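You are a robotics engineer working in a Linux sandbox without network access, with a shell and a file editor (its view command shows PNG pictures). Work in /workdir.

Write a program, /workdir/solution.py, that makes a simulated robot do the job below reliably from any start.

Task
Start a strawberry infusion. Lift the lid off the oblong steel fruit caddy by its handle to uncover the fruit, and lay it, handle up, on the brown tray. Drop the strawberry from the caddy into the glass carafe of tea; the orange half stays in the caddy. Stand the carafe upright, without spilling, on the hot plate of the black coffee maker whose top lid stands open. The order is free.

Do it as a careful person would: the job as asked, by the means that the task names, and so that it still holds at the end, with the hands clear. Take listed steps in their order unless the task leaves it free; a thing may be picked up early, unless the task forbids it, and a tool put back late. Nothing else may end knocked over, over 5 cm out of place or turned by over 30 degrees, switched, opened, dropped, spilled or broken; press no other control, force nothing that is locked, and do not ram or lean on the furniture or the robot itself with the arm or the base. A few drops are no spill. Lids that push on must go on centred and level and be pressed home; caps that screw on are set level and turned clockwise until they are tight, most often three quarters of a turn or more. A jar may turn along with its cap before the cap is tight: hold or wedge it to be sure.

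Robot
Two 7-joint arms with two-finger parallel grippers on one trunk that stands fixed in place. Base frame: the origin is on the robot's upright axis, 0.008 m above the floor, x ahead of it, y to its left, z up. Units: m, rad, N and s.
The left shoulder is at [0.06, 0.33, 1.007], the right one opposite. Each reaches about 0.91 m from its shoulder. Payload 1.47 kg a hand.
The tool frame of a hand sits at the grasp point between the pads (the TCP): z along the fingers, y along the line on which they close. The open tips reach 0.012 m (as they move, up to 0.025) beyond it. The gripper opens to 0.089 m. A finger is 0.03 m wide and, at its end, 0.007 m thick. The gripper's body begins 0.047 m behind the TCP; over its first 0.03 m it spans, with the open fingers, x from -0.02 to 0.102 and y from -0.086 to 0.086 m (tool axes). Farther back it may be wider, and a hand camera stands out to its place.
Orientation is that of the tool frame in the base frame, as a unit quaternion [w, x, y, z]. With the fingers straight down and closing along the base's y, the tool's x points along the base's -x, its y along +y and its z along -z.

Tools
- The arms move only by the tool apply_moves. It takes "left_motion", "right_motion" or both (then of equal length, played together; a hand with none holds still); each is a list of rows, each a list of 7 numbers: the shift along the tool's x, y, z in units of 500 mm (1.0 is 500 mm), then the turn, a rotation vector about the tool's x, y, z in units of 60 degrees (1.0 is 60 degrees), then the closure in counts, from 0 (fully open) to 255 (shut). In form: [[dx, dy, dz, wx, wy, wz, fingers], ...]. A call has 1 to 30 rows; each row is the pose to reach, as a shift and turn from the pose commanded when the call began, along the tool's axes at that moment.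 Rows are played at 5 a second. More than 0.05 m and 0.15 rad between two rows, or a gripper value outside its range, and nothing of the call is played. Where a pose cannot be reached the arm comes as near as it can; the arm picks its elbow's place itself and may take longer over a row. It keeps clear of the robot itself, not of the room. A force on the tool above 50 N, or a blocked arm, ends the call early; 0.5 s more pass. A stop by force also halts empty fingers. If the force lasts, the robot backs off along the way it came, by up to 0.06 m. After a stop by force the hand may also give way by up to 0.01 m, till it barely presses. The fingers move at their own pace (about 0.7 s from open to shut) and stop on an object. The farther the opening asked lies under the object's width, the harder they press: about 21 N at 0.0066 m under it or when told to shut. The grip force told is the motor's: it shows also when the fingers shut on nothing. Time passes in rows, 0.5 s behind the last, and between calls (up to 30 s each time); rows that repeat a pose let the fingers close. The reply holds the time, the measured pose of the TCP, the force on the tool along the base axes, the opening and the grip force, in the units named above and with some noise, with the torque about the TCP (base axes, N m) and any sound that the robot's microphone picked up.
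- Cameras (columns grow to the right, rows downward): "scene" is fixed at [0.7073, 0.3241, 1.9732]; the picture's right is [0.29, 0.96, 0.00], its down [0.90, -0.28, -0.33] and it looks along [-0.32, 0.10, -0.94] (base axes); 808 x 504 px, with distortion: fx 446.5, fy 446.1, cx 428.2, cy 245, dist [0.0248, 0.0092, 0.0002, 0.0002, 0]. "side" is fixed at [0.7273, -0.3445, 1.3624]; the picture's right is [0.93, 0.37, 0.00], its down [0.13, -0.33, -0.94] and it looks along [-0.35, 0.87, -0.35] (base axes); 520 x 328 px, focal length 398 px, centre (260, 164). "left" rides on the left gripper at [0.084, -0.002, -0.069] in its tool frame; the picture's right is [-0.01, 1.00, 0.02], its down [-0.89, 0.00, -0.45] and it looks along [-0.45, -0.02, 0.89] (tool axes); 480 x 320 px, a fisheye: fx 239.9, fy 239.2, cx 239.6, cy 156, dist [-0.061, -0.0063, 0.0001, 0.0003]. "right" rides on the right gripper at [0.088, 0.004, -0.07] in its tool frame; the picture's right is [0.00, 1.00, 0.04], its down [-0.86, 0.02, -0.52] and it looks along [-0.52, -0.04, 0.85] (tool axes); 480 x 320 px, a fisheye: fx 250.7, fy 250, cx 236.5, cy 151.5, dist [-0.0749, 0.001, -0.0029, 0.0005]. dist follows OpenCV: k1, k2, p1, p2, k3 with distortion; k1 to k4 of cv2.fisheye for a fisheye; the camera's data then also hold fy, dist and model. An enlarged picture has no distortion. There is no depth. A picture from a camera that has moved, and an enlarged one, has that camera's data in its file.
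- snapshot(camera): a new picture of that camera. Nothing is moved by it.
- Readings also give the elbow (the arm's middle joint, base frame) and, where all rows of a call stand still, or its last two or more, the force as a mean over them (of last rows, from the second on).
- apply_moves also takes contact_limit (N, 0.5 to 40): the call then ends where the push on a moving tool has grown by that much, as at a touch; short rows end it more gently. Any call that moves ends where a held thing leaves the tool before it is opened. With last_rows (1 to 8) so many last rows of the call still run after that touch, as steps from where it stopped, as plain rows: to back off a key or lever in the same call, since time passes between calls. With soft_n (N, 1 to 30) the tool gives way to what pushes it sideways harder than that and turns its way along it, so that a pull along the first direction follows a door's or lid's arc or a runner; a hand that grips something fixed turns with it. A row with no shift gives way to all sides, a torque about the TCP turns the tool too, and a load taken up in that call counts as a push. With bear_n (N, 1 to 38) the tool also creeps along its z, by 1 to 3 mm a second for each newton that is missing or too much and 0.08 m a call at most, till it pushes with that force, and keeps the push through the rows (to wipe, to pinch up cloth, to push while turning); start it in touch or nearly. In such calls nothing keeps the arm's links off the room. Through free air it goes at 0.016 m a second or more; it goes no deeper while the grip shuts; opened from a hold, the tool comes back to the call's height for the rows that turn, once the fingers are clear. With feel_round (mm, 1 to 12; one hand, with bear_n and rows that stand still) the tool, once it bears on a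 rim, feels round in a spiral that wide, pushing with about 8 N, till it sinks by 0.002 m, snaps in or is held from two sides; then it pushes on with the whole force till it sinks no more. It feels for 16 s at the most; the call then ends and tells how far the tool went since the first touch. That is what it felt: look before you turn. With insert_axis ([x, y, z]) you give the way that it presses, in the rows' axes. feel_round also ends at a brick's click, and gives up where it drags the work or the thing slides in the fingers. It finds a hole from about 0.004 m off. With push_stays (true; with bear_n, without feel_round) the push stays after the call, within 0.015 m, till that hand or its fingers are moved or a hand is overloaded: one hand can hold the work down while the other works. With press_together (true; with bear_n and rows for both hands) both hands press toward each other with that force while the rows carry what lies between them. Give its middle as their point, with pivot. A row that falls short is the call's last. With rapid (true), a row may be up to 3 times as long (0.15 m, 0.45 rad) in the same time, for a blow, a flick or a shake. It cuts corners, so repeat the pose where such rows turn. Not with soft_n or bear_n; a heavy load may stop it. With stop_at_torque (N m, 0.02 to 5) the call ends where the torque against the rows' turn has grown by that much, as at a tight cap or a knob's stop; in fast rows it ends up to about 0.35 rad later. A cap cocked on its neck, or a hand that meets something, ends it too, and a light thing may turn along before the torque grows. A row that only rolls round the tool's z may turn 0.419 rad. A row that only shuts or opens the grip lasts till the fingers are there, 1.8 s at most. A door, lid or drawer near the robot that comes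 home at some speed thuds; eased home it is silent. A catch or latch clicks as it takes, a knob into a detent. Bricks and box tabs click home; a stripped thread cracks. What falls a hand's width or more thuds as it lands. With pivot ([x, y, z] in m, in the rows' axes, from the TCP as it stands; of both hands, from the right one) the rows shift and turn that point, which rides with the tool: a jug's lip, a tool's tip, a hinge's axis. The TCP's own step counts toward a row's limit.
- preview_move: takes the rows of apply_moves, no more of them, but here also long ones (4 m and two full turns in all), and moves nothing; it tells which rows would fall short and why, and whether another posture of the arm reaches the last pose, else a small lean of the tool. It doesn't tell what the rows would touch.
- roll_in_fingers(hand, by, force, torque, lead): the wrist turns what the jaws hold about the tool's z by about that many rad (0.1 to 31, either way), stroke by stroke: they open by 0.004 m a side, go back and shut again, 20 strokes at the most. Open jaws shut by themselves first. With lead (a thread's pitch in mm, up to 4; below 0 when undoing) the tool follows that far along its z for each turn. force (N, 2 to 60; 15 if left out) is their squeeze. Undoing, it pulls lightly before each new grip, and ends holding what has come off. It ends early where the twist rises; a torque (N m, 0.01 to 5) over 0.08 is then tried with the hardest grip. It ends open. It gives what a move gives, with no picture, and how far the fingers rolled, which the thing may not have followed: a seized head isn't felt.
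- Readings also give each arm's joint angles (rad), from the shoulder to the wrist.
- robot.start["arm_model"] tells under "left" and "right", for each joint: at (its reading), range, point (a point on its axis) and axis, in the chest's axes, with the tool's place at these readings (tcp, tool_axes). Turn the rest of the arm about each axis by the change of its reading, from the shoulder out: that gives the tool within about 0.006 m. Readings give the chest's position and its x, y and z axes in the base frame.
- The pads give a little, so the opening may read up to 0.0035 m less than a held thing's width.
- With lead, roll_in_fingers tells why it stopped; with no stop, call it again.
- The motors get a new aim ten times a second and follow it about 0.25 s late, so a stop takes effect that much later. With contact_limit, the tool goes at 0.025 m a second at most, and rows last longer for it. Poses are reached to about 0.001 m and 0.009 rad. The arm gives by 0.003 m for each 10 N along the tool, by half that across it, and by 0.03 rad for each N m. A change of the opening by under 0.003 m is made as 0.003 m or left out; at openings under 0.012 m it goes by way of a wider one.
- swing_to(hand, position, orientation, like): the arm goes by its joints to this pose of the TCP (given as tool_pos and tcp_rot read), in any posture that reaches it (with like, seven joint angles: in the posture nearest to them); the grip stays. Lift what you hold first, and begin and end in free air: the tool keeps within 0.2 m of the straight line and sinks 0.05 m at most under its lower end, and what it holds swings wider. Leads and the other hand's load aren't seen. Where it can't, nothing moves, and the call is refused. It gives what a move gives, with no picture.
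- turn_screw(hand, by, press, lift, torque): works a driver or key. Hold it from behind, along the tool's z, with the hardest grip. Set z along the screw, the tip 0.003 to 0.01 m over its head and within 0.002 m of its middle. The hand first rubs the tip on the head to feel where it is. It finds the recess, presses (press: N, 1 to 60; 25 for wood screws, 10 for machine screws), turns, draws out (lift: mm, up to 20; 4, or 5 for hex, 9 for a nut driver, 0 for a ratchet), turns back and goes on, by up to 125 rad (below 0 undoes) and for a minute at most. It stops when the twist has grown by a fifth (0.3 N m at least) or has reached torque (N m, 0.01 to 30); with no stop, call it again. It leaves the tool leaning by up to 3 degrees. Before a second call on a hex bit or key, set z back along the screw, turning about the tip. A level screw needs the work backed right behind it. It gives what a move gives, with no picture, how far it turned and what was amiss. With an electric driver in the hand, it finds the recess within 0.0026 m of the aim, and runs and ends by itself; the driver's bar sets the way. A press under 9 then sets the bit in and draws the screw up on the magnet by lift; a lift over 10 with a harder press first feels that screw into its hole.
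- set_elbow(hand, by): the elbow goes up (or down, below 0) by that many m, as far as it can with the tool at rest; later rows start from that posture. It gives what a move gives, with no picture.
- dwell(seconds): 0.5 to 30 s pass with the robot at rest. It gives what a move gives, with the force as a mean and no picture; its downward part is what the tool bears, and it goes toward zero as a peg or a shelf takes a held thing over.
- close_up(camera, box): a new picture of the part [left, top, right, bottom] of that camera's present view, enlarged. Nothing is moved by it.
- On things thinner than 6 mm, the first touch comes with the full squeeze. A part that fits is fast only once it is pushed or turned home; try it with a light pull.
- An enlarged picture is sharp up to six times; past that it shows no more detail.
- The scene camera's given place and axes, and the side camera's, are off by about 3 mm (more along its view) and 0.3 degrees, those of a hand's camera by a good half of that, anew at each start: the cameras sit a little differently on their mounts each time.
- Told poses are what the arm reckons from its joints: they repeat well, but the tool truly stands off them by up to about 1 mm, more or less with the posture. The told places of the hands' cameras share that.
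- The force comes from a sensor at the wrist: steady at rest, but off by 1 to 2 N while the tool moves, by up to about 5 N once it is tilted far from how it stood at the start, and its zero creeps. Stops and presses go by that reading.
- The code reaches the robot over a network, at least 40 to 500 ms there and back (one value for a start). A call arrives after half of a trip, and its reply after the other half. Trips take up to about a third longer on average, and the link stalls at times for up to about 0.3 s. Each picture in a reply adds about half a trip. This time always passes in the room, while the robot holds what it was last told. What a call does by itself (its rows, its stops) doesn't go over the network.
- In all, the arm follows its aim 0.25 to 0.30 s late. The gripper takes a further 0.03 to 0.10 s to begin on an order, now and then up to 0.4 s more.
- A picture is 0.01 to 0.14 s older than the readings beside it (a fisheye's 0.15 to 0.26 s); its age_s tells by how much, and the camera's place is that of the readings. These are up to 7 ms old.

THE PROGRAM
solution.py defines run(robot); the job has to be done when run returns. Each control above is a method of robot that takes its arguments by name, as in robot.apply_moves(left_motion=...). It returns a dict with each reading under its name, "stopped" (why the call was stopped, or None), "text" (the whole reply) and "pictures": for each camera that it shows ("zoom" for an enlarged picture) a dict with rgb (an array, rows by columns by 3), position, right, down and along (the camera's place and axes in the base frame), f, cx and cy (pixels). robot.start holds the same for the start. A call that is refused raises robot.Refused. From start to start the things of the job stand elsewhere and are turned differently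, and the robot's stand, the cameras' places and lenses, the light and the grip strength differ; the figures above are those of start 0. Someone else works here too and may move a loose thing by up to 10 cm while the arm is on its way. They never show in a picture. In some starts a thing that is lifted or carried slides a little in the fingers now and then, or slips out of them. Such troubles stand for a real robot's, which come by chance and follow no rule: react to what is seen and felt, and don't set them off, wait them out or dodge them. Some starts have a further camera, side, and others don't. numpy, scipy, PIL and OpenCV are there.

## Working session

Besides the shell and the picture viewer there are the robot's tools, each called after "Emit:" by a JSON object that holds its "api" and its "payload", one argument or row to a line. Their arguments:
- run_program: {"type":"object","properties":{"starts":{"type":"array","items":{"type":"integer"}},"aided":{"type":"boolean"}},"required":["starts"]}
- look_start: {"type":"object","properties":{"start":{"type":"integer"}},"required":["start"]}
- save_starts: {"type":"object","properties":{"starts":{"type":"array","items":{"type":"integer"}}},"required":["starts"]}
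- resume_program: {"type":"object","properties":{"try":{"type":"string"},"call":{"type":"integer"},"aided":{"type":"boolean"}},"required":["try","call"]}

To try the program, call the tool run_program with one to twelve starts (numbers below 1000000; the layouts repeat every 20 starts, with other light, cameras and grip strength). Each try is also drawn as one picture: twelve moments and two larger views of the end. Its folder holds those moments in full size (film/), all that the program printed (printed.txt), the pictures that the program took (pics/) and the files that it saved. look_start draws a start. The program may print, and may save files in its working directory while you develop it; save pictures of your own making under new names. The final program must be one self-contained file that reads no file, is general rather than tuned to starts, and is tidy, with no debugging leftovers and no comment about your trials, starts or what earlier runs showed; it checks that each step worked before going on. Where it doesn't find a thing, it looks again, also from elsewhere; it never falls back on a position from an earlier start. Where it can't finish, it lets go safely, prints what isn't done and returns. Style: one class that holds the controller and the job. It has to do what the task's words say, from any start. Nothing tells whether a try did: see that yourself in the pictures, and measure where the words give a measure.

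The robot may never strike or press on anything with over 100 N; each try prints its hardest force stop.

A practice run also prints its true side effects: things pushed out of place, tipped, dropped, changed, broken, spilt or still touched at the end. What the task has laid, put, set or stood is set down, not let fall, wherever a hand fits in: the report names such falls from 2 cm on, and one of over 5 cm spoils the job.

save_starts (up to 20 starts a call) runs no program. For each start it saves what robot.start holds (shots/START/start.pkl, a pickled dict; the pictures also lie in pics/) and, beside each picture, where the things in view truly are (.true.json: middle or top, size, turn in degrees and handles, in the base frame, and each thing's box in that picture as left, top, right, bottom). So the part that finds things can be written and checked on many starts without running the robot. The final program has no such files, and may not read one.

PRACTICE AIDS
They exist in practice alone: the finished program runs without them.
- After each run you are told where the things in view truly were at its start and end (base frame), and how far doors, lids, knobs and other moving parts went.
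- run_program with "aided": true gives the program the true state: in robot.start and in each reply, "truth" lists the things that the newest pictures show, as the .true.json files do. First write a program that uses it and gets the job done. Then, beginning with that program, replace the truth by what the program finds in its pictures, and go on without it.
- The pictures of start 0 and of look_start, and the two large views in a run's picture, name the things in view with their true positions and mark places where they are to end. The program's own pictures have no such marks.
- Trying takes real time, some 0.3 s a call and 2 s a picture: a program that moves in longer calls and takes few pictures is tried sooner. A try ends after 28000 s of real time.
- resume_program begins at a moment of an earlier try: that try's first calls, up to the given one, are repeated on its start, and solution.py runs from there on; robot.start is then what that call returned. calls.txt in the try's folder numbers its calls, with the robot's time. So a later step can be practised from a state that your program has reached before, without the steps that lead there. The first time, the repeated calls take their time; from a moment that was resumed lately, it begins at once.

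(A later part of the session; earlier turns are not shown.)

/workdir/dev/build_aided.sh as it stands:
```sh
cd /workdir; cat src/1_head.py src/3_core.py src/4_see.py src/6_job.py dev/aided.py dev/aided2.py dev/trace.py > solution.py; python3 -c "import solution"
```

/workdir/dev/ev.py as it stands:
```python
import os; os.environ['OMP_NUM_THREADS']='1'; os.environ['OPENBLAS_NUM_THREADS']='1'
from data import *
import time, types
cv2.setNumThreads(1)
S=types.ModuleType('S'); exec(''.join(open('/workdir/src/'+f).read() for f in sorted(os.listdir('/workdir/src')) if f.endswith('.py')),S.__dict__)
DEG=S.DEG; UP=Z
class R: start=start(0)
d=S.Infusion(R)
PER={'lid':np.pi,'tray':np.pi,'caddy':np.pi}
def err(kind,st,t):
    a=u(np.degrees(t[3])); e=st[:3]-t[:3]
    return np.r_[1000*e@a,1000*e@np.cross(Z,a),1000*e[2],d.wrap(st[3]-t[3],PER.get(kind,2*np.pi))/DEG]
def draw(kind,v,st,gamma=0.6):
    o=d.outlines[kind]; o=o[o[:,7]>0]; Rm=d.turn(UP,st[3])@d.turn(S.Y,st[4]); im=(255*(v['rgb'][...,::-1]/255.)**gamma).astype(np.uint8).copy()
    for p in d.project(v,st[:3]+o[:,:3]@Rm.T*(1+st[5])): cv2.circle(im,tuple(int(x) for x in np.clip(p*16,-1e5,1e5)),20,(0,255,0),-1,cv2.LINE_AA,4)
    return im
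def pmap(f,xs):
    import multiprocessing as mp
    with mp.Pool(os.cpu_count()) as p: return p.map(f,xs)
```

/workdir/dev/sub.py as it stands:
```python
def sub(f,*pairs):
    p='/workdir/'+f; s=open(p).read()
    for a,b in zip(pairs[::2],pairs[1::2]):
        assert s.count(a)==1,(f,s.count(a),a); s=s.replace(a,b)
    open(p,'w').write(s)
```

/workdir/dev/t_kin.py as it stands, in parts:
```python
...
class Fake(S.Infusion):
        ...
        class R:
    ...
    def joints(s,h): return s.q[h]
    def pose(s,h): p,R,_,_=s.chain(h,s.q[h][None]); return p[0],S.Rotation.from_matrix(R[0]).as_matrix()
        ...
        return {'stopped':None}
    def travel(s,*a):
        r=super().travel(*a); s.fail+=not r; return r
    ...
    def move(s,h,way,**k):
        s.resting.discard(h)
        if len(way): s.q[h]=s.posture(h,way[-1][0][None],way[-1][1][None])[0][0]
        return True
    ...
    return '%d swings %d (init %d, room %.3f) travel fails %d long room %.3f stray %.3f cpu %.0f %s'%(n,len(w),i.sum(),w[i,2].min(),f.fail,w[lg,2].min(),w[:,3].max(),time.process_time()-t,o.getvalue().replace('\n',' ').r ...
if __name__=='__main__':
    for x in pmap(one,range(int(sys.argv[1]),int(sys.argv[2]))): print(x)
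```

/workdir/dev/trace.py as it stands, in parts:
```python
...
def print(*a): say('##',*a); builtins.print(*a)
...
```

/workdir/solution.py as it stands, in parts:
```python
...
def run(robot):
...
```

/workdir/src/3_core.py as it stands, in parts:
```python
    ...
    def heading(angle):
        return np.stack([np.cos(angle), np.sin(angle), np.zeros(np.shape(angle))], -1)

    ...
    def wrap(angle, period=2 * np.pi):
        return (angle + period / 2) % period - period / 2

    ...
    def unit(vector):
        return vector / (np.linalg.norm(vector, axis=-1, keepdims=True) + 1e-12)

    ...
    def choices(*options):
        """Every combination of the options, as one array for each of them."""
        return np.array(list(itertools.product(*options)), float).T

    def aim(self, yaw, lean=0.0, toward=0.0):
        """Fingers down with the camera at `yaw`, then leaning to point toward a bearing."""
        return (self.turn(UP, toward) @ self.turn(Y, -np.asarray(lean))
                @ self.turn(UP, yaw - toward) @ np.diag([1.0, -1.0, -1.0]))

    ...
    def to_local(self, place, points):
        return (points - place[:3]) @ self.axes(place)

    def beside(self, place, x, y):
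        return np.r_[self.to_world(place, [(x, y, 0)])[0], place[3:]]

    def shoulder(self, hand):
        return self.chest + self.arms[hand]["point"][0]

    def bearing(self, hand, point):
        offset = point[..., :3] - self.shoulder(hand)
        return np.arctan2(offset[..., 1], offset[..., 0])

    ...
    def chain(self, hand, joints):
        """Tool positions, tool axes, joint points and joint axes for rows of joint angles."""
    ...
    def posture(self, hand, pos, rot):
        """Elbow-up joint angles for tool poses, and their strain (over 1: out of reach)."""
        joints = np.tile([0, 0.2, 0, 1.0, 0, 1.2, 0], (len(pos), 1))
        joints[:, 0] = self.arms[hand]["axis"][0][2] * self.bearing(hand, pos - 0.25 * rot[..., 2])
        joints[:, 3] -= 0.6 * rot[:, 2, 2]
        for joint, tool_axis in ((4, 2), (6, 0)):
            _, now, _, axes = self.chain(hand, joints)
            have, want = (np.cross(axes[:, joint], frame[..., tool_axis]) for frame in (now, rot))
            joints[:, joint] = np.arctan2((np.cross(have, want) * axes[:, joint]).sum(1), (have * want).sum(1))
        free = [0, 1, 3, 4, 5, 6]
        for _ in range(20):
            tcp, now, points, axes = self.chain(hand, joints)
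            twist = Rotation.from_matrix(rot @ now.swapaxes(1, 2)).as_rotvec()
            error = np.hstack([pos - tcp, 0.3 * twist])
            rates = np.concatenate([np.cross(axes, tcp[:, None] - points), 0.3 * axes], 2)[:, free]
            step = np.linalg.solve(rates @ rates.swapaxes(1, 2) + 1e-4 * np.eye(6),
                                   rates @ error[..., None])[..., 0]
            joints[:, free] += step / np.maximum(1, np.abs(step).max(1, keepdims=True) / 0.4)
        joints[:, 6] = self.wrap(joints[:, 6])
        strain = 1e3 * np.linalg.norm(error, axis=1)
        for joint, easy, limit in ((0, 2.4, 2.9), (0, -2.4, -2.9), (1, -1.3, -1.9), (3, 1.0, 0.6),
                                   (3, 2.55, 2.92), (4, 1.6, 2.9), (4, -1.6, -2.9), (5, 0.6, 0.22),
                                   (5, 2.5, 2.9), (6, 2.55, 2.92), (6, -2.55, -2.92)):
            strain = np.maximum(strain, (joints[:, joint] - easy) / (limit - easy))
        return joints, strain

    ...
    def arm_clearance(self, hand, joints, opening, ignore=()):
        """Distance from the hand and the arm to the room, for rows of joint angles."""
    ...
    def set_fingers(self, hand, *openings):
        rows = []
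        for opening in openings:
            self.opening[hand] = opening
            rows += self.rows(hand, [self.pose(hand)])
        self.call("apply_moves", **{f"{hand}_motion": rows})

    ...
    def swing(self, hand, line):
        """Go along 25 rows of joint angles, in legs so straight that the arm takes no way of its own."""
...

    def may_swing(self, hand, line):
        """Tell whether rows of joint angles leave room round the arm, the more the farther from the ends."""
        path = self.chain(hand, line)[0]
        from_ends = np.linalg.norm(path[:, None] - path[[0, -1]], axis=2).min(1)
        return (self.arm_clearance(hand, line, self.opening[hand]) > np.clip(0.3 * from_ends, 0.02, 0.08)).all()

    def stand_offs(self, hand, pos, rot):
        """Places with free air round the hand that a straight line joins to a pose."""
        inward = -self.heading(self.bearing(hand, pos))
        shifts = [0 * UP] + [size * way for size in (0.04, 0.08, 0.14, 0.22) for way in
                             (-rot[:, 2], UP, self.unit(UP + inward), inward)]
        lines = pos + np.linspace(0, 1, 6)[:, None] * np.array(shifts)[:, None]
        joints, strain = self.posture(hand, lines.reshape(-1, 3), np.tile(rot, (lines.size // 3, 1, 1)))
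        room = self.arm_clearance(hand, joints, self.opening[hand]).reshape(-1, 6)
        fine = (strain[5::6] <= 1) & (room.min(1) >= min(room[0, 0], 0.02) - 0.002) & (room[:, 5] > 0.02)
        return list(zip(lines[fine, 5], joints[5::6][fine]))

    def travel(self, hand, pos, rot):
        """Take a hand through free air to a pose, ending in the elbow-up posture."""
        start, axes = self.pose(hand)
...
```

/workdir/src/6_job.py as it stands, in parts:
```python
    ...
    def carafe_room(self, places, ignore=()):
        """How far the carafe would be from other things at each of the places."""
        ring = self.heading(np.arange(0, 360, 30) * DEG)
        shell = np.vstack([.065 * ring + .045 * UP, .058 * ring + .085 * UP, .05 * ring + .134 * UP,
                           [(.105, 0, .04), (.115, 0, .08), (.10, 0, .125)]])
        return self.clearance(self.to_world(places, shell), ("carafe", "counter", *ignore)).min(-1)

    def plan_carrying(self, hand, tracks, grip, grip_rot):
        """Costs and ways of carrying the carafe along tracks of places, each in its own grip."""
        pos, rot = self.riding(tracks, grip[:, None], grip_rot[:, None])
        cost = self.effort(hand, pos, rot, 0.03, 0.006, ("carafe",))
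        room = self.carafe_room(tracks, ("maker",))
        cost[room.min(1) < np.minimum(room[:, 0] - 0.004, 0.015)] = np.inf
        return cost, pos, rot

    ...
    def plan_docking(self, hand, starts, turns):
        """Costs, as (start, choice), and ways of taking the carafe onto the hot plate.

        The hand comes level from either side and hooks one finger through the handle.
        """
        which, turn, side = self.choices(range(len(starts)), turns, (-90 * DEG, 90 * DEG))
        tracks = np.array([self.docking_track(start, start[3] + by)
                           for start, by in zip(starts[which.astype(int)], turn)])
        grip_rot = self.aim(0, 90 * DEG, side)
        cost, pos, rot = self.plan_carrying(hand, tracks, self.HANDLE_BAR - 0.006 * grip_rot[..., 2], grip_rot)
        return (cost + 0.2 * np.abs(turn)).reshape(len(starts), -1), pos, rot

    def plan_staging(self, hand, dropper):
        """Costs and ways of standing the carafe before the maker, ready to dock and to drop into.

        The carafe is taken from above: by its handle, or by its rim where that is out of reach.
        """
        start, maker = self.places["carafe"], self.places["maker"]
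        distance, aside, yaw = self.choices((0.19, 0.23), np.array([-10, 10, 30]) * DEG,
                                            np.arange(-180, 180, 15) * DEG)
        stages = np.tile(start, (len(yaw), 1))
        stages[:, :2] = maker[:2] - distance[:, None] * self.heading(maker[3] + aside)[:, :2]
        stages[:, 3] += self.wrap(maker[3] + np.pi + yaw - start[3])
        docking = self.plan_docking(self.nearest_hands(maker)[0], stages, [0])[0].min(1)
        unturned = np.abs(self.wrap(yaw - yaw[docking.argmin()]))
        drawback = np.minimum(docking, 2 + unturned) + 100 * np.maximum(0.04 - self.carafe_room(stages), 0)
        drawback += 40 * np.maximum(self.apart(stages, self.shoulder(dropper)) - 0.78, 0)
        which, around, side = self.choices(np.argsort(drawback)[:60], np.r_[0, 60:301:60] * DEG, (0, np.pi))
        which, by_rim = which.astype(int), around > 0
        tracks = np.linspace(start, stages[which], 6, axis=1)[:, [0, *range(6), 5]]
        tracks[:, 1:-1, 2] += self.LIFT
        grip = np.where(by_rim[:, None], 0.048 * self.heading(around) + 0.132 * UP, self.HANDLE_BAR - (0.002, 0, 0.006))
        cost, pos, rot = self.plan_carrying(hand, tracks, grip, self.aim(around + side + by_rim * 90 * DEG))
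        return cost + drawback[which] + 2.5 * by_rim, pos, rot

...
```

```bash
cd /workdir/dev; python3 - <<'EOF'
s=open('../src/3_core.py').read()
i=s.index('    def may_swing'); j=s.index('    def stand_offs'); k=s.index('    def travel')
new_may='''    def may_swing(self, hand, line, room):
        """Tell whether rows of joint angles leave `room` round the arm; near the ends less will do."""
        path = self.chain(hand, line)[0]
        from_ends = np.linalg.norm(path[:, None] - path[[0, -1]], axis=2).min(1)
        need = np.clip(0.3 * from_ends, 0.02, room)
        return (self.arm_clearance(hand, line, self.opening[hand]) > need).all()

'''
tail='''    def drawn_in(self, hand, angle):
        """The pose of a hand that is held near its shoulder, toward a bearing."""
        return self.shoulder(hand) + 0.3 * self.heading(angle) + 0.25 * UP, self.aim(angle)

    def travel(self, hand, pos, rot):
        """Take a hand through free air to a pose in the elbow-up posture; tell whether it got there."""
        start, axes = self.pose(hand)
        exits = [(start, self.joints(hand))] + [
            choice for choice in self.stand_offs(hand, start, axes) if (choice[0] != start).any()]
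        routes = sorted(itertools.product(exits, self.stand_offs(hand, pos, rot)), key=lambda route:
                        np.linalg.norm(route[0][0] - start) + np.linalg.norm(route[1][0] - pos))
        folded, _ = self.posture(hand, *self.drawn_in(hand, self.bearing(hand, np.array([start, pos]))))
        for room, detour, ((out, first), (entry, last)) in itertools.product(
                (0.08, 0.05, 0.02), ([], folded[1:], folded[:1], folded), routes):
            lines = np.linspace([first, *detour], [*detour, last], 25, axis=1)
            if all(self.may_swing(hand, line, room) for line in lines):
                return ((np.allclose(out, start) or self.move(hand, [(out, axes)]))
                        and all(self.swing(hand, line) for line in lines)
                        and (np.allclose(entry, pos) or self.move(hand, [(pos, rot)])))
        return False

    def rest(self, hand):
        """Put an arm out of the way of the work, the other arm and the scene camera."""
        aside = self.bearing(hand, self.middle) + self.HANDS[hand] * 90 * DEG
        if hand not in self.resting and self.travel(hand, *self.drawn_in(hand, aside)):
            self.resting.add(hand)

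    def go_to(self, hand, pos, rot, opening):
        """Bring a hand to the work, with the other arm out of its way."""
        self.rest("left" if hand == "right" else "right")
        if opening < self.opening[hand]:
            self.set_fingers(hand, opening)
        if not self.travel(hand, pos, rot):
            raise RuntimeError(f"the {hand} arm cannot get to the work")
        if opening > self.opening[hand]:
            self.set_fingers(hand, opening)

'''
open('../src/3_core.py','w').write(s[:i]+new_may+s[j:k]+tail)
EOF
tail -c 200 ../src/3_core.py | od -c | tail -3; python3 t_kin.py 0 120 2>&1 > /tmp/kin.txt; awk '{ if ($NF!="ok" || NF>18 || $10>0 || $13<0.05) print }' /tmp/kin.txt | cut -c1-300; wc -l /tmp/kin.txt
```

```text
0000260   f   i   n   g   e   r   s   (   h   a   n   d   ,       o   p
0000300   e   n   i   n   g   )  \n  \n
0000310
69 swings 44 (init 2, room 0.240) travel fails 2 long room 0.022 stray 0.109 cpu 28 Trouble: the left arm cannot get to the work. Trouble: the left arm cannot get to the work. ok 
89 swings 37 (init 2, room 0.240) travel fails 0 long room 0.022 stray 0.109 cpu 12 ok 
109 swings 42 (init 2, room 0.240) travel fails 1 long room 0.022 stray 0.109 cpu 20 Trouble: the left arm cannot get to the work. ok 
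120 /tmp/kin.txt
```

```bash
cd /workdir/dev; cat > t_k9.py <<'EOF'
from t_kin import *
import traceback
class F(Fake):
    def may_swing(s,h,l,room): s.room=room; return super().may_swing(h,l,room)
    def travel(s,h,p,R):
        p0=s.pose(h)[0]; q0=s.q[h]; r=super().travel(h,p,R)
        if s.room<.08:
            q1=s.posture(h,p[None],R[None])[0][0]
            print(r,s.room,[f.name for f in traceback.extract_stack()[-5:-1]],h,p0,p,'\n',q0.round(2),q1.round(2),R[:,2], s.to_local(s.places['maker'],p),len(s.stand_offs(h,p,R)))
            fo=s.posture(h,*s.drawn_in(h,s.bearing(h,np.array([p0,p]))))[0]
            print(fo.round(2),s.arm_clearance(h,fo,.089)); print(s.arm_clearance(h,np.linspace(fo[1],q1,25),s.opening[h]).round(3))
        return r
for n in (69,89):
    f=F(n); f.run()
print(f.to_local(f.T['maker'],f.shoulder('left')), f.fixtures)
EOF
python3 t_k9.py
```

```text
False 0.02 ['stand_carafe', 'move_carafe', 'take_handle', 'go_to'] left [0.2884 0.6035 1.1168] [0.2491 0.8009 0.9715] 
 [-0.51 -0.64  0.    2.33 -0.63  1.3   1.21] [-1.67  0.72  0.    1.56  1.16  2.   -0.81] [ 0.8829 -0.4695 -0.    ] [-0.2026  0.1149  0.1215] 4
[[-0.88 -0.38  0.    1.55 -0.    1.97  0.  ]
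 [-1.19 -0.38  0.    1.55 -0.    1.97  0.  ]] [0.18   0.1874]
[ 0.187  0.173  0.159  0.145  0.133  0.122  0.111  0.101  0.092  0.083  0.074  0.066  0.057  0.048  0.04   0.035  0.033  0.031  0.021  0.011  0.004 -0.004 -0.004  0.004  0.002]
Trouble: the left arm cannot get to the work.
False 0.02 ['stand_carafe', 'move_carafe', 'take_handle', 'go_to'] left [0.2884 0.6035 1.1168] [0.2491 0.8009 0.9715] 
 [-0.51 -0.64  0.    2.33 -0.63  1.3   1.21] [-1.67  0.72  0.    1.56  1.16  2.   -0.81] [ 0.8829 -0.4695 -0.    ] [-0.2026  0.1149  0.1215] 4
[[-0.88 -0.38  0.    1.55 -0.    1.97  0.  ]
 [-1.19 -0.38  0.    1.55 -0.    1.97  0.  ]] [0.18   0.1874]
[ 0.187  0.173  0.159  0.145  0.133  0.122  0.111  0.101  0.092  0.083  0.074  0.066  0.057  0.048  0.04   0.035  0.033  0.031  0.021  0.011  0.004 -0.004 -0.004  0.004  0.002]
Trouble: the left arm cannot get to the work.
True 0.02 ['stand_carafe', 'move_carafe', 'take_handle', 'go_to'] left [0.3175 0.6105 1.115 ] [0.2491 0.8009 0.9715] 
 [-0.44 -0.39  0.    2.12 -0.65  1.48  1.78] [-1.67  0.72  0.    1.56  1.16  2.   -0.81] [ 0.8829 -0.4695 -0.    ] [-0.2026  0.1149  0.1215] 4
[[-0.83 -0.38  0.    1.55 -0.    1.97  0.  ]
 [-1.19 -0.38  0.    1.55 -0.    1.97  0.  ]] [0.1797 0.1874]
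[ 0.187  0.173  0.159  0.145  0.133  0.122  0.111  0.101  0.092  0.083  0.074  0.066  0.057  0.048  0.04   0.035  0.033  0.031  0.021  0.011  0.004 -0.004 -0.004  0.004  0.002]
The infusion is started.
True 0.02 ['stand_carafe', 'move_carafe', 'take_handle', 'go_to'] left [0.3175 0.6105 1.115 ] [0.2491 0.8009 0.9715] 
 [-0.44 -0.39  0.    2.12 -0.65  1.48  1.78] [-1.67  0.72  0.    1.56  1.16  2.   -0.81] [ 0.8829 -0.4695 -0.    ] [-0.2026  0.1149  0.1215] 4
[[-0.83 -0.38  0.    1.55 -0.    1.97  0.  ]
 [-1.19 -0.38  0.    1.55 -0.    1.97  0.  ]] [0.1797 0.1874]
[ 0.187  0.173  0.159  0.145  0.133  0.122  0.111  0.101  0.092  0.083  0.074  0.066  0.057  0.048  0.04   0.035  0.033  0.031  0.021  0.011  0.004 -0.004 -0.004  0.004  0.002]
The infusion is started.
[-0.6277 -0.1626  0.1572] [('out of view', array([1.172 , 0.2775, 0.85  , 0.7679, 0.    ])), ('shut maker', array([0.3192, 0.9844, 0.85  , 0.6109, 0.    ]))]
```

```bash
cd /workdir/dev; python3 - <<'EOF'
s=open('../src/3_core.py').read()
j=s.index('    def stand_offs'); k=s.index('    def drawn_in')
new='''    def stand_offs(self, hand, pos, rot):
        """Places and postures with free air round the hand that a straight line joins to a pose."""
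        leads = np.array([-self.heading(self.bearing(hand, pos)), UP, -rot[:, 2]])
        directions = self.unit(self.choices((0, 1), (0, 1), (0, 1)).T[1:] @ leads)
        points = pos + 0.02 * np.arange(12)[:, None, None] * directions
        joints, strain = self.posture(hand, points.reshape(-1, 3), np.tile(rot, (points.size // 3, 1, 1)))
        room = self.arm_clearance(hand, joints, self.opening[hand]).reshape(12, -1)
        passable = (strain.reshape(12, -1) <= max(strain[0], 1)) & (room >= min(room[0, 0], 0.02) - 0.002)
        fine = np.logical_and.accumulate(passable) & (room > 0.02)
        fine[0, 1:] = fine[np.isin(range(12), (0, 2, 4, 7, 11), invert=True)] = False
        return list(zip(points[fine], joints[fine.ravel()]))

'''
open('../src/3_core.py','w').write(s[:j]+new+s[k:])
EOF
python3 t_kin.py 0 120 2>&1 > /tmp/kin.txt; awk '{ if ($NF!="ok" || NF>18 || $10>0 || $13<0.05 || $17>13) print }' /tmp/kin.txt | cut -c1-300; wc -l /tmp/kin.txt
```

```text
Still running in the background as job /tmp/bash_jobs.1000/49f177c3d420 (pid 7275).
```

```bash
cat /tmp/bash_jobs.1000/49f177c3d420/std*; awk '{print $13}' /tmp/kin.txt | sort | head -3;  awk '{print $17}' /tmp/kin.txt | sort -n | tail -3
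```

```text
36 swings 43 (init 2, room 0.238) travel fails 0 long room 0.065 stray 0.119 cpu 14 ok 
56 swings 44 (init 2, room 0.238) travel fails 0 long room 0.065 stray 0.119 cpu 14 ok 
89 swings 37 (init 2, room 0.240) travel fails 0 long room 0.041 stray 0.109 cpu 12 ok 
96 swings 43 (init 2, room 0.238) travel fails 0 long room 0.065 stray 0.119 cpu 14 ok 
109 swings 37 (init 2, room 0.240) travel fails 0 long room 0.048 stray 0.109 cpu 12 ok 
116 swings 42 (init 2, room 0.238) travel fails 0 long room 0.074 stray 0.119 cpu 14 ok 
120 /tmp/kin.txt
0.041
0.048
0.055
14
14
14
```

```bash
cd /workdir/dev; python3 - <<'EOF'
from sub import sub
sub('src/3_core.py','''            joints[:, joint] = np.arctan2((np.cross(have, want) * axes[:, joint]).sum(1), (have * want).sum(1))
''','''            sine = (np.cross(have, want) * axes[:, joint]).sum(1)
            joints[:, joint] = np.arctan2(sine, (have * want).sum(1))
''')
sub('src/6_job.py','''        cost, pos, rot = self.plan_carrying(hand, tracks, self.HANDLE_BAR - 0.006 * grip_rot[..., 2], grip_rot)
''','''        grip = self.HANDLE_BAR - 0.006 * grip_rot[..., 2]
        cost, pos, rot = self.plan_carrying(hand, tracks, grip, grip_rot)
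''','''        grip = np.where(by_rim[:, None], 0.048 * self.heading(around) + 0.132 * UP, self.HANDLE_BAR - (0.002, 0, 0.006))
''','''        rim = (self.RIM_RADIUS - 0.0015) * self.heading(around) + (self.RIM_HEIGHT - 0.002) * UP
        grip = np.where(by_rim[:, None], rim, self.HANDLE_BAR - (0.002, 0, 0.006))
''')
EOF
cat > t_lay.py <<'EOF'
from t_kin import *
for n in range(20):
    f=Fake(n); m=f.T['maker']; L=lambda p:(100*f.to_local(f.T['tray'],p[:3])[:2]).round().astype(int)
    f.T['tray'][3]=m[3]+f.wrap(f.T['tray'][3]-m[3],np.pi); t=f.T['tray']
    print(n,'base',L(np.zeros(3)),round(-t[3]/DEG),'z',round(m[2],3),*[(k,L(f.T[k]).tolist(),round(f.wrap(f.T[k][3]-t[3])/DEG)) for k in ('maker','lid','carafe')])
EOF
python3 t_lay.py; sh build.sh
```

```text
0 base [-94  20] -51 z 0.851 ('maker', [-4, 39], -10) ('lid', [-31, 1], 2) ('carafe', [-31, 46], 72)
1 base [-90  15] 4 z 0.862 ('maker', [-2, 41], -9) ('lid', [-27, 5], -7) ('carafe', [-22, 50], -118)
2 base [-91  19] -3 z 0.867 ('maker', [0, 41], -12) ('lid', [-27, 6], 1) ('carafe', [-23, 35], 65)
3 base [-91  12] 8 z 0.864 ('maker', [-3, 40], -7) ('lid', [-26, 6], 3) ('carafe', [-32, 51], -22)
4 base [-88  21] -8 z 0.851 ('maker', [0, 40], -13) ('lid', [-30, 6], -8) ('carafe', [-24, 58], -9)
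5 base [-94  15] -48 z 0.86 ('maker', [-3, 40], -9) ('lid', [-29, 2], -5) ('carafe', [-30, 50], 129)
6 base [-93  16] -51 z 0.855 ('maker', [-4, 40], -9) ('lid', [-32, 7], 11) ('carafe', [-34, 59], -68)
7 base [-92  16] 2 z 0.86 ('maker', [-4, 40], -8) ('lid', [-31, 6], -7) ('carafe', [-23, 37], 157)
8 base [-92  19] 0 z 0.851 ('maker', [-3, 40], -11) ('lid', [-31, 2], 7) ('carafe', [-27, 39], 103)
9 base [-96  14] -44 z 0.85 ('maker', [-4, 40], -9) ('lid', [-31, 5], 8) ('carafe', [-27, 47], 18)
10 base [-88 -14] -3 z 0.855 ('maker', [-5, 40], -6) ('lid', [-28, 6], 14) ('carafe', [-26, 46], -88)
11 base [-89  15] 3 z 0.868 ('maker', [-2, 40], -9) ('lid', [-29, 2], -11) ('carafe', [-31, 43], 26)
12 base [-91   9] 9 z 0.856 ('maker', [-5, 40], -5) ('lid', [-28, 2], -4) ('carafe', [-25, 29], 122)
13 base [-90   8] 1 z 0.85 ('maker', [-2, 41], -9) ('lid', [-27, 7], 9) ('carafe', [-26, 34], 58)
14 base [-95   8] -46 z 0.87 ('maker', [-8, 41], -4) ('lid', [-30, 2], -1) ('carafe', [-36, 43], 22)
15 base [-92  16] 4 z 0.86 ('maker', [-2, 40], -9) ('lid', [-31, 5], 1) ('carafe', [-28, 39], 77)
16 base [-95   9] -45 z 0.85 ('maker', [-8, 39], -4) ('lid', [-32, 1], 13) ('carafe', [-36, 53], 160)
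17 base [-91  -2] -44 z 0.864 ('maker', [-5, 40], -7) ('lid', [-30, 5], 18) ('carafe', [-30, 32], 31)
18 base [-91  14] 3 z 0.853 ('maker', [-4, 40], -7) ('lid', [-30, 3], 14) ('carafe', [-27, 32], 13)
19 base [-94  15] -50 z 0.86 ('maker', [-2, 40], -9) ('lid', [-29, 4], 10) ('carafe', [-29, 54], 171)
```

```bash
cd /workdir/dev; cat > t_rand.py <<'EOF'
from t_kin import *
class F(Fake):
    def __init__(s,n):
        super().__init__(n); rg=np.random.default_rng(n+7); m=s.T['maker']; t=s.T['tray']; t[3]=m[3]+s.wrap(t[3]-m[3],np.pi); s.st=0
        s.places=s.T; s.fixtures=[('shut maker',s.shut)]
        while True:
            c=s.beside(t,rg.uniform(-.37,-.21),rg.uniform(.27,.61)); c[2]=m[2]; c[3]=rg.uniform(-np.pi,np.pi)
            if s.carafe_room(c)>.015: break
        s.T['carafe']=c; s.places={}; s.fixtures=[]; s.desc='%s %d'%((100*s.to_local(m,c[:3])[:2]).round(),s.wrap(c[3]-m[3])/DEG)
    def stage_carafe(s,*a): s.st+=1; super().stage_carafe(*a)
def one(n):
    f=F(n); o=io.StringIO(); t=time.process_time()
    with contextlib.redirect_stdout(o): f.run()
    w=np.array(f.sw); i=w[:,0]==0; lg=(w[:,1]>.25)&~i
    print('%d %s staged %d fails %d room %.3f cpu %.0f %s'%(n,f.desc,f.st,f.fail,w[lg,2].min(),time.process_time()-t,' '.join(dict.fromkeys(o.getvalue().split('\n'))).replace('The infusion is started.','ok')),flush=True)
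if __name__=='__main__':
    for n in (range(int(sys.argv[1]),int(sys.argv[2])) if len(sys.argv)==3 else map(int,sys.argv[1].split(','))): one(n)
EOF
nohup nice python3 t_rand.py 0 200 > /tmp/rand.txt 2>&1 &
```

```text
(no output)
```

Emit:
{"api": "run_program", "payload": {
  "starts": [36,49,33,26],
  "aided": true
}}

```text
start 36: the program ran to its end; ended at 334 s after 214 calls; force stops 0; side effects: none; picture: runs/037_start36/film.png
truly, at the start (base frame, m): pan lid middle [0.506, 0.394, 0.967], turned 58.0 degrees; serving tray middle [0.736, 0.612, 0.859], turned 135.0 degrees; coffee carafe middle [0.09, 0.721, 0.918], turned 25.0 degrees; front coffee maker hot plate top [0.404, 0.837, 0.884], turned -49.0 degrees
truly, at the end (base frame, m): pan lid middle [0.735, 0.606, 0.877], turned 44.0 degrees; serving tray middle [0.736, 0.612, 0.859], turned 135.0 degrees; strawberry middle [0.397, 0.862, 0.904], turned -98.0 degrees; coffee carafe middle [0.397, 0.813, 0.952], turned 71.0 degrees; front coffee maker hot plate top [0.404, 0.837, 0.884], turned -49.0 degrees
truly, parts that move: middle coffee maker lid turns from 0 (shut) to 100 (open) degrees: -0 at the start, -0 to -0 on the way, -0 at the end; middle coffee maker switch turns from 0 (shut) to 44 (open) degrees: -0 at the start, -0 to -0 on the way, -0 at the end; front coffee maker switch turns from 0 (shut) to 44 (open) degrees: -0 at the start, -0 to -0 on the way, -0 at the end; front coffee maker lid turns from 0 (shut) to 100 (open) degrees: 100 at the start, 100 to 100 on the way, 100 at the end; microwave door turns from 0 (shut) to 95 (open) degrees: 0 at the start, 0 to 0 on the way, 0 at the end; microwave counter left sliding door slides from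 0 (shut) to 354 (open) mm: 0 at the start, 0 to 0 on the way, 0 at the end; back coffee maker switch turns from 0 (shut) to 44 (open) degrees: -0 at the start, -0 to -0 on the way, -0 at the end
The infusion is started.

start 49: the program ran to its end; ended at 263 s after 170 calls; force stops 0; side effects: strawberry broken; picture: runs/037_start49/film.png
truly, at the start (base frame, m): pan lid middle [0.528, 0.377, 0.967], turned 52.0 degrees; serving tray middle [0.788, 0.56, 0.859], turned 134.0 degrees; coffee carafe middle [0.28, 0.729, 0.917], turned -118.0 degrees; front coffee maker hot plate top [0.481, 0.823, 0.884], turned -55.0 degrees
truly, at the end (base frame, m): pan lid middle [0.787, 0.557, 0.877], turned 44.0 degrees; serving tray middle [0.788, 0.56, 0.859], turned 134.0 degrees; strawberry middle [0.488, 0.796, 0.905], turned 110.0 degrees; coffee carafe middle [0.474, 0.849, 0.951], turned -77.0 degrees; front coffee maker hot plate top [0.481, 0.823, 0.884], turned -55.0 degrees
truly, parts that move: front coffee maker switch turns from 0 (shut) to 44 (open) degrees: -0 at the start, -0 to -0 on the way, -0 at the end; middle coffee maker lid turns from 0 (shut) to 100 (open) degrees: -0 at the start, -0 to -0 on the way, -0 at the end; middle coffee maker switch turns from 0 (shut) to 44 (open) degrees: -0 at the start, -0 to -0 on the way, -0 at the end; front coffee maker lid turns from 0 (shut) to 100 (open) degrees: 100 at the start, 100 to 100 on the way, 100 at the end; microwave door turns from 0 (shut) to 95 (open) degrees: 0 at the start, 0 to 0 on the way, 0 at the end; microwave counter left sliding door slides from 0 (shut) to 354 (open) mm: 0 at the start, 0 to 0 on the way, 0 at the end; back coffee maker switch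 turns from 0 (shut) to 44 (open) degrees: -0 at the start, -0 to -0 on the way, -0 at the end
The infusion is started.

start 33: the program ran to its end; ended at 347 s after 222 calls; force stops 0; side effects: none; picture: runs/037_start33/film.png
truly, at the start (base frame, m): pan lid middle [0.623, -0.024, 0.967], turned 8.0 degrees; serving tray middle [0.896, -0.099, 0.859], turned 89.0 degrees; coffee carafe middle [0.655, 0.266, 0.917], turned -123.0 degrees; front coffee maker hot plate top [0.888, 0.315, 0.884], turned -100.0 degrees; food pan middle [0.619, -0.016, 0.9], turned 7.0 degrees
truly, at the end (base frame, m): pan lid middle [0.89, -0.106, 0.876], turned -3.0 degrees; serving tray middle [0.896, -0.099, 0.859], turned 89.0 degrees; strawberry middle [0.909, 0.337, 0.906], turned -158.0 degrees; coffee carafe middle [0.866, 0.3, 0.951], turned 32.0 degrees; front coffee maker hot plate top [0.888, 0.315, 0.884], turned -100.0 degrees
truly, parts that move: front coffee maker switch turns from 0 (shut) to 44 (open) degrees: -0 at the start, -0 to -0 on the way, -0 at the end; middle coffee maker lid turns from 0 (shut) to 100 (open) degrees: -0 at the start, -0 to -0 on the way, -0 at the end; middle coffee maker switch turns from 0 (shut) to 44 (open) degrees: -0 at the start, -0 to -0 on the way, -0 at the end; front coffee maker lid turns from 0 (shut) to 100 (open) degrees: 100 at the start, 100 to 100 on the way, 100 at the end; microwave door turns from 0 (shut) to 95 (open) degrees: 0 at the start, 0 to 0 on the way, 0 at the end; microwave timer turns from 0 (shut) to 310 (open) degrees: 0 at the start, 0 to 0 on the way, 0 at the end; microwave counter left sliding door slides from 0 (shut) to 354 (open) mm: 0 at the start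, 0 to 0 on the way, 0 at the end
The infusion is started.

start 26: the program ran to its end; ended at 369 s after 212 calls; force stops 0; side effects: none; picture: runs/037_start26/film.png
truly, at the start (base frame, m): pan lid middle [0.448, 0.414, 0.972], turned 62.0 degrees; serving tray middle [0.706, 0.622, 0.865], turned 141.0 degrees; coffee carafe middle [0.054, 0.724, 0.923], turned 163.0 degrees; front coffee maker hot plate top [0.368, 0.846, 0.889], turned -48.0 degrees; food pan middle [0.457, 0.416, 0.905], turned 63.0 degrees
truly, at the end (base frame, m): pan lid middle [0.712, 0.614, 0.883], turned 51.0 degrees; serving tray middle [0.706, 0.622, 0.865], turned 141.0 degrees; strawberry middle [0.39, 0.846, 0.911], turned 92.0 degrees; coffee carafe middle [0.361, 0.819, 0.957], turned 73.0 degrees; front coffee maker hot plate top [0.368, 0.846, 0.889], turned -48.0 degrees
truly, parts that move: middle coffee maker lid turns from 0 (shut) to 100 (open) degrees: -0 at the start, -0 to -0 on the way, -0 at the end; middle coffee maker switch turns from 0 (shut) to 44 (open) degrees: -0 at the start, -0 to -0 on the way, -0 at the end; front coffee maker switch turns from 0 (shut) to 44 (open) degrees: -0 at the start, -0 to -0 on the way, -0 at the end; front coffee maker lid turns from 0 (shut) to 100 (open) degrees: 100 at the start, 100 to 100 on the way, 100 at the end; microwave door turns from 0 (shut) to 95 (open) degrees: 0 at the start, 0 to 0 on the way, 0 at the end; microwave counter left sliding door slides from 0 (shut) to 354 (open) mm: 0 at the start, 0 to 0 on the way, 0 at the end; back coffee maker switch turns from 0 (shut) to 44 (open) degrees: -0 at the start, -0 to -0 on the way, -0 at the end
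The infusion is started.
```

```bash
cd /workdir; cat dev/berry.sh; sh dev/berry.sh runs/037_start49 | cut -c1-170; grep -h "fit maker" runs/037_*/trace.txt | cut -c1-120; grep -h "##" runs/037_*/trace.txt | cut -c1-150; cat /tmp/rand.txt | awk '$NF!="ok" || /Trouble/' | cut -c1-250; wc -l /tmp/rand.txt
```

```text
awk '/fit strawberry near/{p=1} p{print} /^release strawberry/{p=0}' $1/trace.txt | sed -E 's/ q \[.*//; s/apply //; s/ +/ /g' | cut -c1-130
fit strawberry near [0.474 0.417 0.856 0. 0. ] score 0.97 err [ 2. -2.1 2.4 -56. ]
 .134.6 l 26 [0.475 0.42 0.916] F [0.4, -0.1, 0.2] gap 0.0484 0.1
feel 0.0000
 .141.7 l 28 [0.474 0.418 0.881] F [0.3, 0.0, 0.8] gap 0.0484 0.0
 STOP stopped in row 26 (left hand): the force on the tool changed by as much as 
 .144.1 l 5 [0.474 0.417 0.88 ] F [0.1, 0.0, 1.2] gap 0.0484 0.1
 STOP stopped in row 3 (left hand): the force on the tool changed by as much as w
 .146.5 l 5 [0.474 0.417 0.88 ] F [0.4, -0.2, 1.5] gap 0.0484 0.2
 STOP stopped in row 3 (left hand): the force on the tool changed by as much as w
 .148.9 l 5 [0.474 0.417 0.88 ] F [0.1, -0.2, 1.1] gap 0.0484 0.4
 STOP stopped in row 4 (left hand): the force on the tool changed by as much as w
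feel 0.0078
 .150.9 l 1 [0.473 0.417 0.884] F [0.5, -0.3, 0.3] gap 0.0484 0.0
pinch strawberry gap 0.0484 grip 0.1 tcp [ 1.4 -1.7 29.5] tilt 0 z 4 off [-241. -327.]
 .153.6 l 1 [0.473 0.417 0.884] F [0.1, -0.2, 2.8] gap 0.0321 8.5
 .154.8 l 3 [0.473 0.417 0.888] F [0.4, -0.3, -0.2] gap 0.0321 8.0
carry from strawberry gap 0.0321 grip 8.0 tcp [ 3.2 -2.8 29.1] tilt 0 z 9 off [-243. -327.]
 .157.6 l 11 [0.474 0.42 1.057] F [0.2, 0.0, -0.3] gap 0.0316 7.2
carry from strawberry gap 0.0316 grip 7.2 tcp [ 2.2 -3.9 29.8] tilt 2 z 177 off [-240. -324.]
 .161.4 l 15 [0.267 0.708 1.072] F [0.2, -0.5, -0.1] gap 0.0316 6.8
fit carafe near [0.267 0.712 0.852 1.066 0. ] score 0.72 err [ 1.7 3.2 2.4 -0.9]
carry from strawberry gap 0.0316 grip 6.8 tcp [ 0.8 -3.5 31.6] tilt 7 z 190 off [-244. 30.]
 .165.5 l 10 [0.268 0.709 1.022] F [0.0, 0.0, 0.0] gap 0.0316 7.2
release strawberry gap 0.0316 grip 7.2 tcp [ 1.5 -3.7 31.4] tilt 7 z 141 off [-244. 30.]
fit maker scene [0.362 0.846 0.86  0.666 0.   ] score 0.97 err [-3.9  4.1  5.  -3.9]
fit maker close [0.367 0.844 0.856 0.747 0.   ] score 0.92 err [-1.6 -0.7  1.   0.8]
fit maker scene [0.363 0.848 0.856 0.645 0.   ] score 1.01 err [-2.5  5.4  1.  -5. ]
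fit maker close [0.368 0.844 0.855 0.75  0.   ] score 1.00 err [-1.  -1.3 -0.1  1. ]
fit maker close [0.368 0.844 0.855 0.755 0.   ] score 0.97 err [-1.2 -1.6 -0.4  1.2]
fit maker scene [0.368 0.846 0.855 0.675 0.   ] score 0.99 err [-0.  -0.3 -0.4 -3.3]
fit maker scene [ 0.892  0.315  0.86  -0.181  0.   ] score 1.12 err [ 3.6  0.4 10.  -0.3]
fit maker close [ 0.887  0.314  0.85  -0.198  0.   ] score 0.93 err [-0.8 -1.   0.1 -1.4]
fit maker scene [ 0.894  0.317  0.85  -0.151  0.   ] score 1.08 err [5.9 3.5 0.1 1.3]
fit maker close [ 0.887  0.314  0.85  -0.218  0.   ] score 0.99 err [-0.8 -1.3  0.1 -2.5]
fit maker close [ 0.887  0.314  0.85  -0.156  0.   ] score 0.99 err [-0.5 -1.5  0.4  1.1]
fit maker scene [ 0.888  0.314  0.85  -0.151  0.   ] score 1.09 err [ 0.7 -1.3  0.4  1.3]
fit maker scene [0.4   0.837 0.86  0.708 0.   ] score 1.01 err [-3.3  2.6 10.  -0.4]
fit maker close [0.404 0.838 0.851 0.709 0.   ] score 1.02 err [ 0.1  0.8  0.7 -0.4]
fit maker scene [0.4   0.841 0.851 0.727 0.   ] score 0.97 err [-1.1  5.6  0.7  0.7]
fit maker close [0.403 0.838 0.851 0.745 0.   ] score 1.05 err [-0.2  1.   1.4  1.7]
fit maker close [0.403 0.837 0.851 0.757 0.   ] score 1.00 err [-0.1  0.7  1.2  2.4]
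fit maker scene [0.403 0.838 0.851 0.714 0.   ] score 0.95 err [ 0.   1.3  1.2 -0.1]
fit maker scene [0.472 0.822 0.86  0.616 0.   ] score 0.99 err [-8.   4.9 10.   0.3]
fit maker close [0.482 0.825 0.853 0.608 0.   ] score 0.97 err [ 2.   1.5  3.3 -0.2]
fit maker scene [0.472 0.829 0.853 0.614 0.   ] score 1.09 err [-4.1 10.3  3.3  0.2]
fit maker close [0.48  0.825 0.853 0.59  0.   ] score 0.96 err [ 0.5  2.   3.3 -1.2]
fit maker scene [0.481 0.825 0.853 0.609 0.   ] score 1.03 err [ 0.9  1.5  3.3 -0.1]
## The infusion is started.
## The infusion is started.
## The infusion is started.
## REFUSED swing_to it found no way there; nothing moved
## The infusion is started.
86 /tmp/rand.txt
```

```bash
cd /workdir; for r in runs/03[127]_*; do echo "$r $(grep -A2 -B1 '^pinch' $r/trace.txt | sed -E 's/ q \[.*//; s/apply [lr] //; s/\[ *-?0\.[0-9 .-]*\] F//; s/pinch strawberry gap [0-9.]* grip [0-9.]*//; s/ off.*//; s/ +/ /g' | tr '\n' '|')"; done | cut -c1-330; ls runs | tr '\n' ' '; ls dev; grep -n -E " (153.6|154.8|165.5|16[6-9]\.[0-9]) s" runs/037_start49/calls.txt
```

```text
runs/031_start51  .159.1 1 [-0.1, 0.1, -0.5] gap 0.0486 0.0|| .161.9 1 [0.1, 0.1, -0.2] gap 0.0319 8.2| .163.1 3 [0.0, -0.1, -0.3] gap 0.0319 8.1|--| .245.3 1 [0.2, 0.0, -0.1] gap 0.0483 0.1|| .247.5 1 [-0.1, 0.3, 1.8] gap 0.0315 7.4| .248.6 2 [0.2, 0.0, -0.4] gap 0.0315 7.6|--| .332.6 1 [-0.1, 0.1, 0.0] gap 0.0483 0.1|| .334.9 
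runs/031_start54  .155.8 1 [0.0, -0.2, -0.2] gap 0.0484 0.1|| .158.6 1 [0.0, -0.2, -0.2] gap 0.0328 10.6| .159.8 3 [-0.1, -0.3, -0.3] gap 0.0328 10.5|
runs/031_start58  .171.9 1 [-0.4, 0.3, 0.3] gap 0.0484 0.1|| .174.9 1 [-0.1, 0.2, 0.3] gap 0.0312 6.5| .176.3 3 [-0.3, 0.4, -0.1] gap 0.0312 6.9|
runs/031_start63  .236.9 1 [-0.4, 0.1, -0.2] gap 0.0487 0.0|| .239.3 1 [-0.2, 0.0, 0.5] gap 0.0341 12.0| .240.6 3 [-0.3, 0.0, -0.4] gap 0.0341 11.4|
runs/031_start65  .145.1 1 [0.0, -0.5, 0.4] gap 0.0484 0.0|| .147.9 1 [-0.1, -0.5, 0.4] gap 0.0312 6.9| .149.1 3 [0.1, -0.5, 0.1] gap 0.0312 6.8|
runs/031_start67  .204.3 1 [0.0, -0.1, -0.6] gap 0.0484 0.1|| .207.5 1 [-1.0, 0.5, 3.9] gap 0.0308 4.9| .208.9 2 [0.4, 0.7, 2.8] gap 0.0304 3.7|
runs/032_start21  .223.8 1 [0.4, 0.0, 0.1] gap 0.0483 0.0| tcp [-0.7 -2. 29. ] tilt 0 z 4| .226.4 1 [0.8, 0.3, 0.3] gap 0.0311 5.2| .227.8 3 [0.4, -0.1, 0.4] gap 0.0311 5.9|--| .317.4 1 [0.2, 0.8, 0.0] gap 0.0483 0.1| tcp [ 1.5 2.5 45.2] tilt 105 z -17| .319.9 1 [0.4, 0.8, 0.1] gap 0.0301 2.4| .321.2 3 [0.2, 0.2, -0.4] gap 0.030
runs/032_start25  .183.8 1 [-0.3, 0.1, -0.2] gap 0.0483 0.0| tcp [ 1.9 -1.2 28.1] tilt 0 z 4| .186.0 1 [-0.5, 0.1, -0.2] gap 0.0315 6.3| .187.2 3 [-0.1, -0.1, -0.4] gap 0.0315 6.3|--| .260.6 1 [-0.4, -0.3, -0.4] gap 0.0481 0.1| tcp [ 2.7 2. 28.3] tilt 0 z 0| .263.3 1 [-0.1, -0.4, -0.4] gap 0.0315 6.6| .264.5 3 [-0.5, -0.4, -0.8]
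runs/032_start28  .269.9 1 [-0.3, 0.0, -0.3] gap 0.0486 0.1| tcp [ 0.4 -2.7 30.7] tilt 0 z 4| .272.9 1 [-0.1, -0.1, -0.3] gap 0.0312 6.9| .274.5 3 [0.0, -0.3, -0.7] gap 0.0312 6.8|--| .369.3 1 [-0.4, 0.0, 0.2] gap 0.0483 0.1| tcp [-1.2 -1.4 27.3] tilt 0 z 0| .372.8 1 [-0.5, 0.0, 0.2] gap 0.0315 7.0| .374.6 3 [-0.3, 0.0, 0.0] gap
runs/032_start36 
runs/037_start26  .185.1 1 [-0.1, 0.3, -0.6] gap 0.0484 0.1| tcp [-2. -0. 28.1] tilt 0 z 4| .187.9 1 [-0.2, 0.3, -0.3] gap 0.0317 6.0| .189.3 3 [0.2, 0.3, -0.8] gap 0.0317 6.1|
runs/037_start33  .180.3 1 [-0.1, 0.6, 0.0] gap 0.0484 0.0| tcp [ 0.6 -2.7 27.4] tilt 0 z 4| .183.0 1 [0.1, 0.2, 0.3] gap 0.0312 5.4| .184.2 3 [-0.2, 0.4, 0.0] gap 0.0312 5.4|
runs/037_start36  .166.0 1 [0.2, -0.2, -0.4] gap 0.0488 0.1| tcp [ 0. -2.4 29.5] tilt 0 z 4| .168.2 1 [-0.2, -0.1, 1.7] gap 0.0312 6.1| .169.4 3 [0.0, -0.1, -0.2] gap 0.0312 6.3|
runs/037_start49  .150.9 1 [0.5, -0.3, 0.3] gap 0.0484 0.0| tcp [ 1.4 -1.7 29.5] tilt 0 z 4| .153.6 1 [0.1, -0.2, 2.8] gap 0.0321 8.5| .154.8 3 [0.4, -0.3, -0.2] gap 0.0321 8.0|
002_start11 002_start4 003_start7 004_start7 005_start7 006_start27 006_start47 007_start4 008_start0 008_start4 009_start0 009_start18 009_start4 010_start21 010_start22 010_start23 010_start25 010_start26 010_start27 010_start28 010_start29 010_start30 010_start31 011_start22 012_start22 013_start22 014_start22 014_start42 015_start32 015_start33 015_start34 015_start35 015_start36 015_start37 015_start39 015_start41 015_start43 015_start49 016_start33 016_start34 017_start27 017_start31 017_start38 017_start40 017_start42 017_start44 017_start45 017_start46 018_start38 018_start46 019_start27 019_start31 019_start34 019_start38 019_start46 020_start27 021_start27 022_start27 023_start27 024_start27 025_start27 026_start27 027_start27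 028_start46 029_start46 030_start46 031_start51 031_start54 031_start58 031_start63 031_start65 031_start67 032_start21 032_start25 032_start28 032_start36 033_start36 034_start36 035_start36 036_start36 037_start26 037_start33 037_start36 037_start49 NOTES.md
aided.py
aided2.py
avg.py
berry.sh
build.sh
build_aided.sh
cara.sh
core0.py
data.py
e1.py
e2.py
e3.py
e4.py
e5.py
e6.py
e7.py
ev.py
lib.py
mont.py
show.py
src_017
sub.py
sum.py
t_berry.py
t_cal.py
t_cal2.py
t_col.py
t_false.py
t_hand.py
t_handle.py
t_k9.py
t_kin.py
t_lay.py
t_one.py
t_plan.py
t_rand.py
t_refit.py
t_scene.py
t_sw.py
t_tea.py
tail.py
trace.py
x1.py
x2.py
x3.py
97:97 153.6 s apply_moves
98:98 154.8 s apply_moves
103:103 165.5 s apply_moves
104:104 166.5 s apply_moves
105:105 168.4 s apply_moves
```

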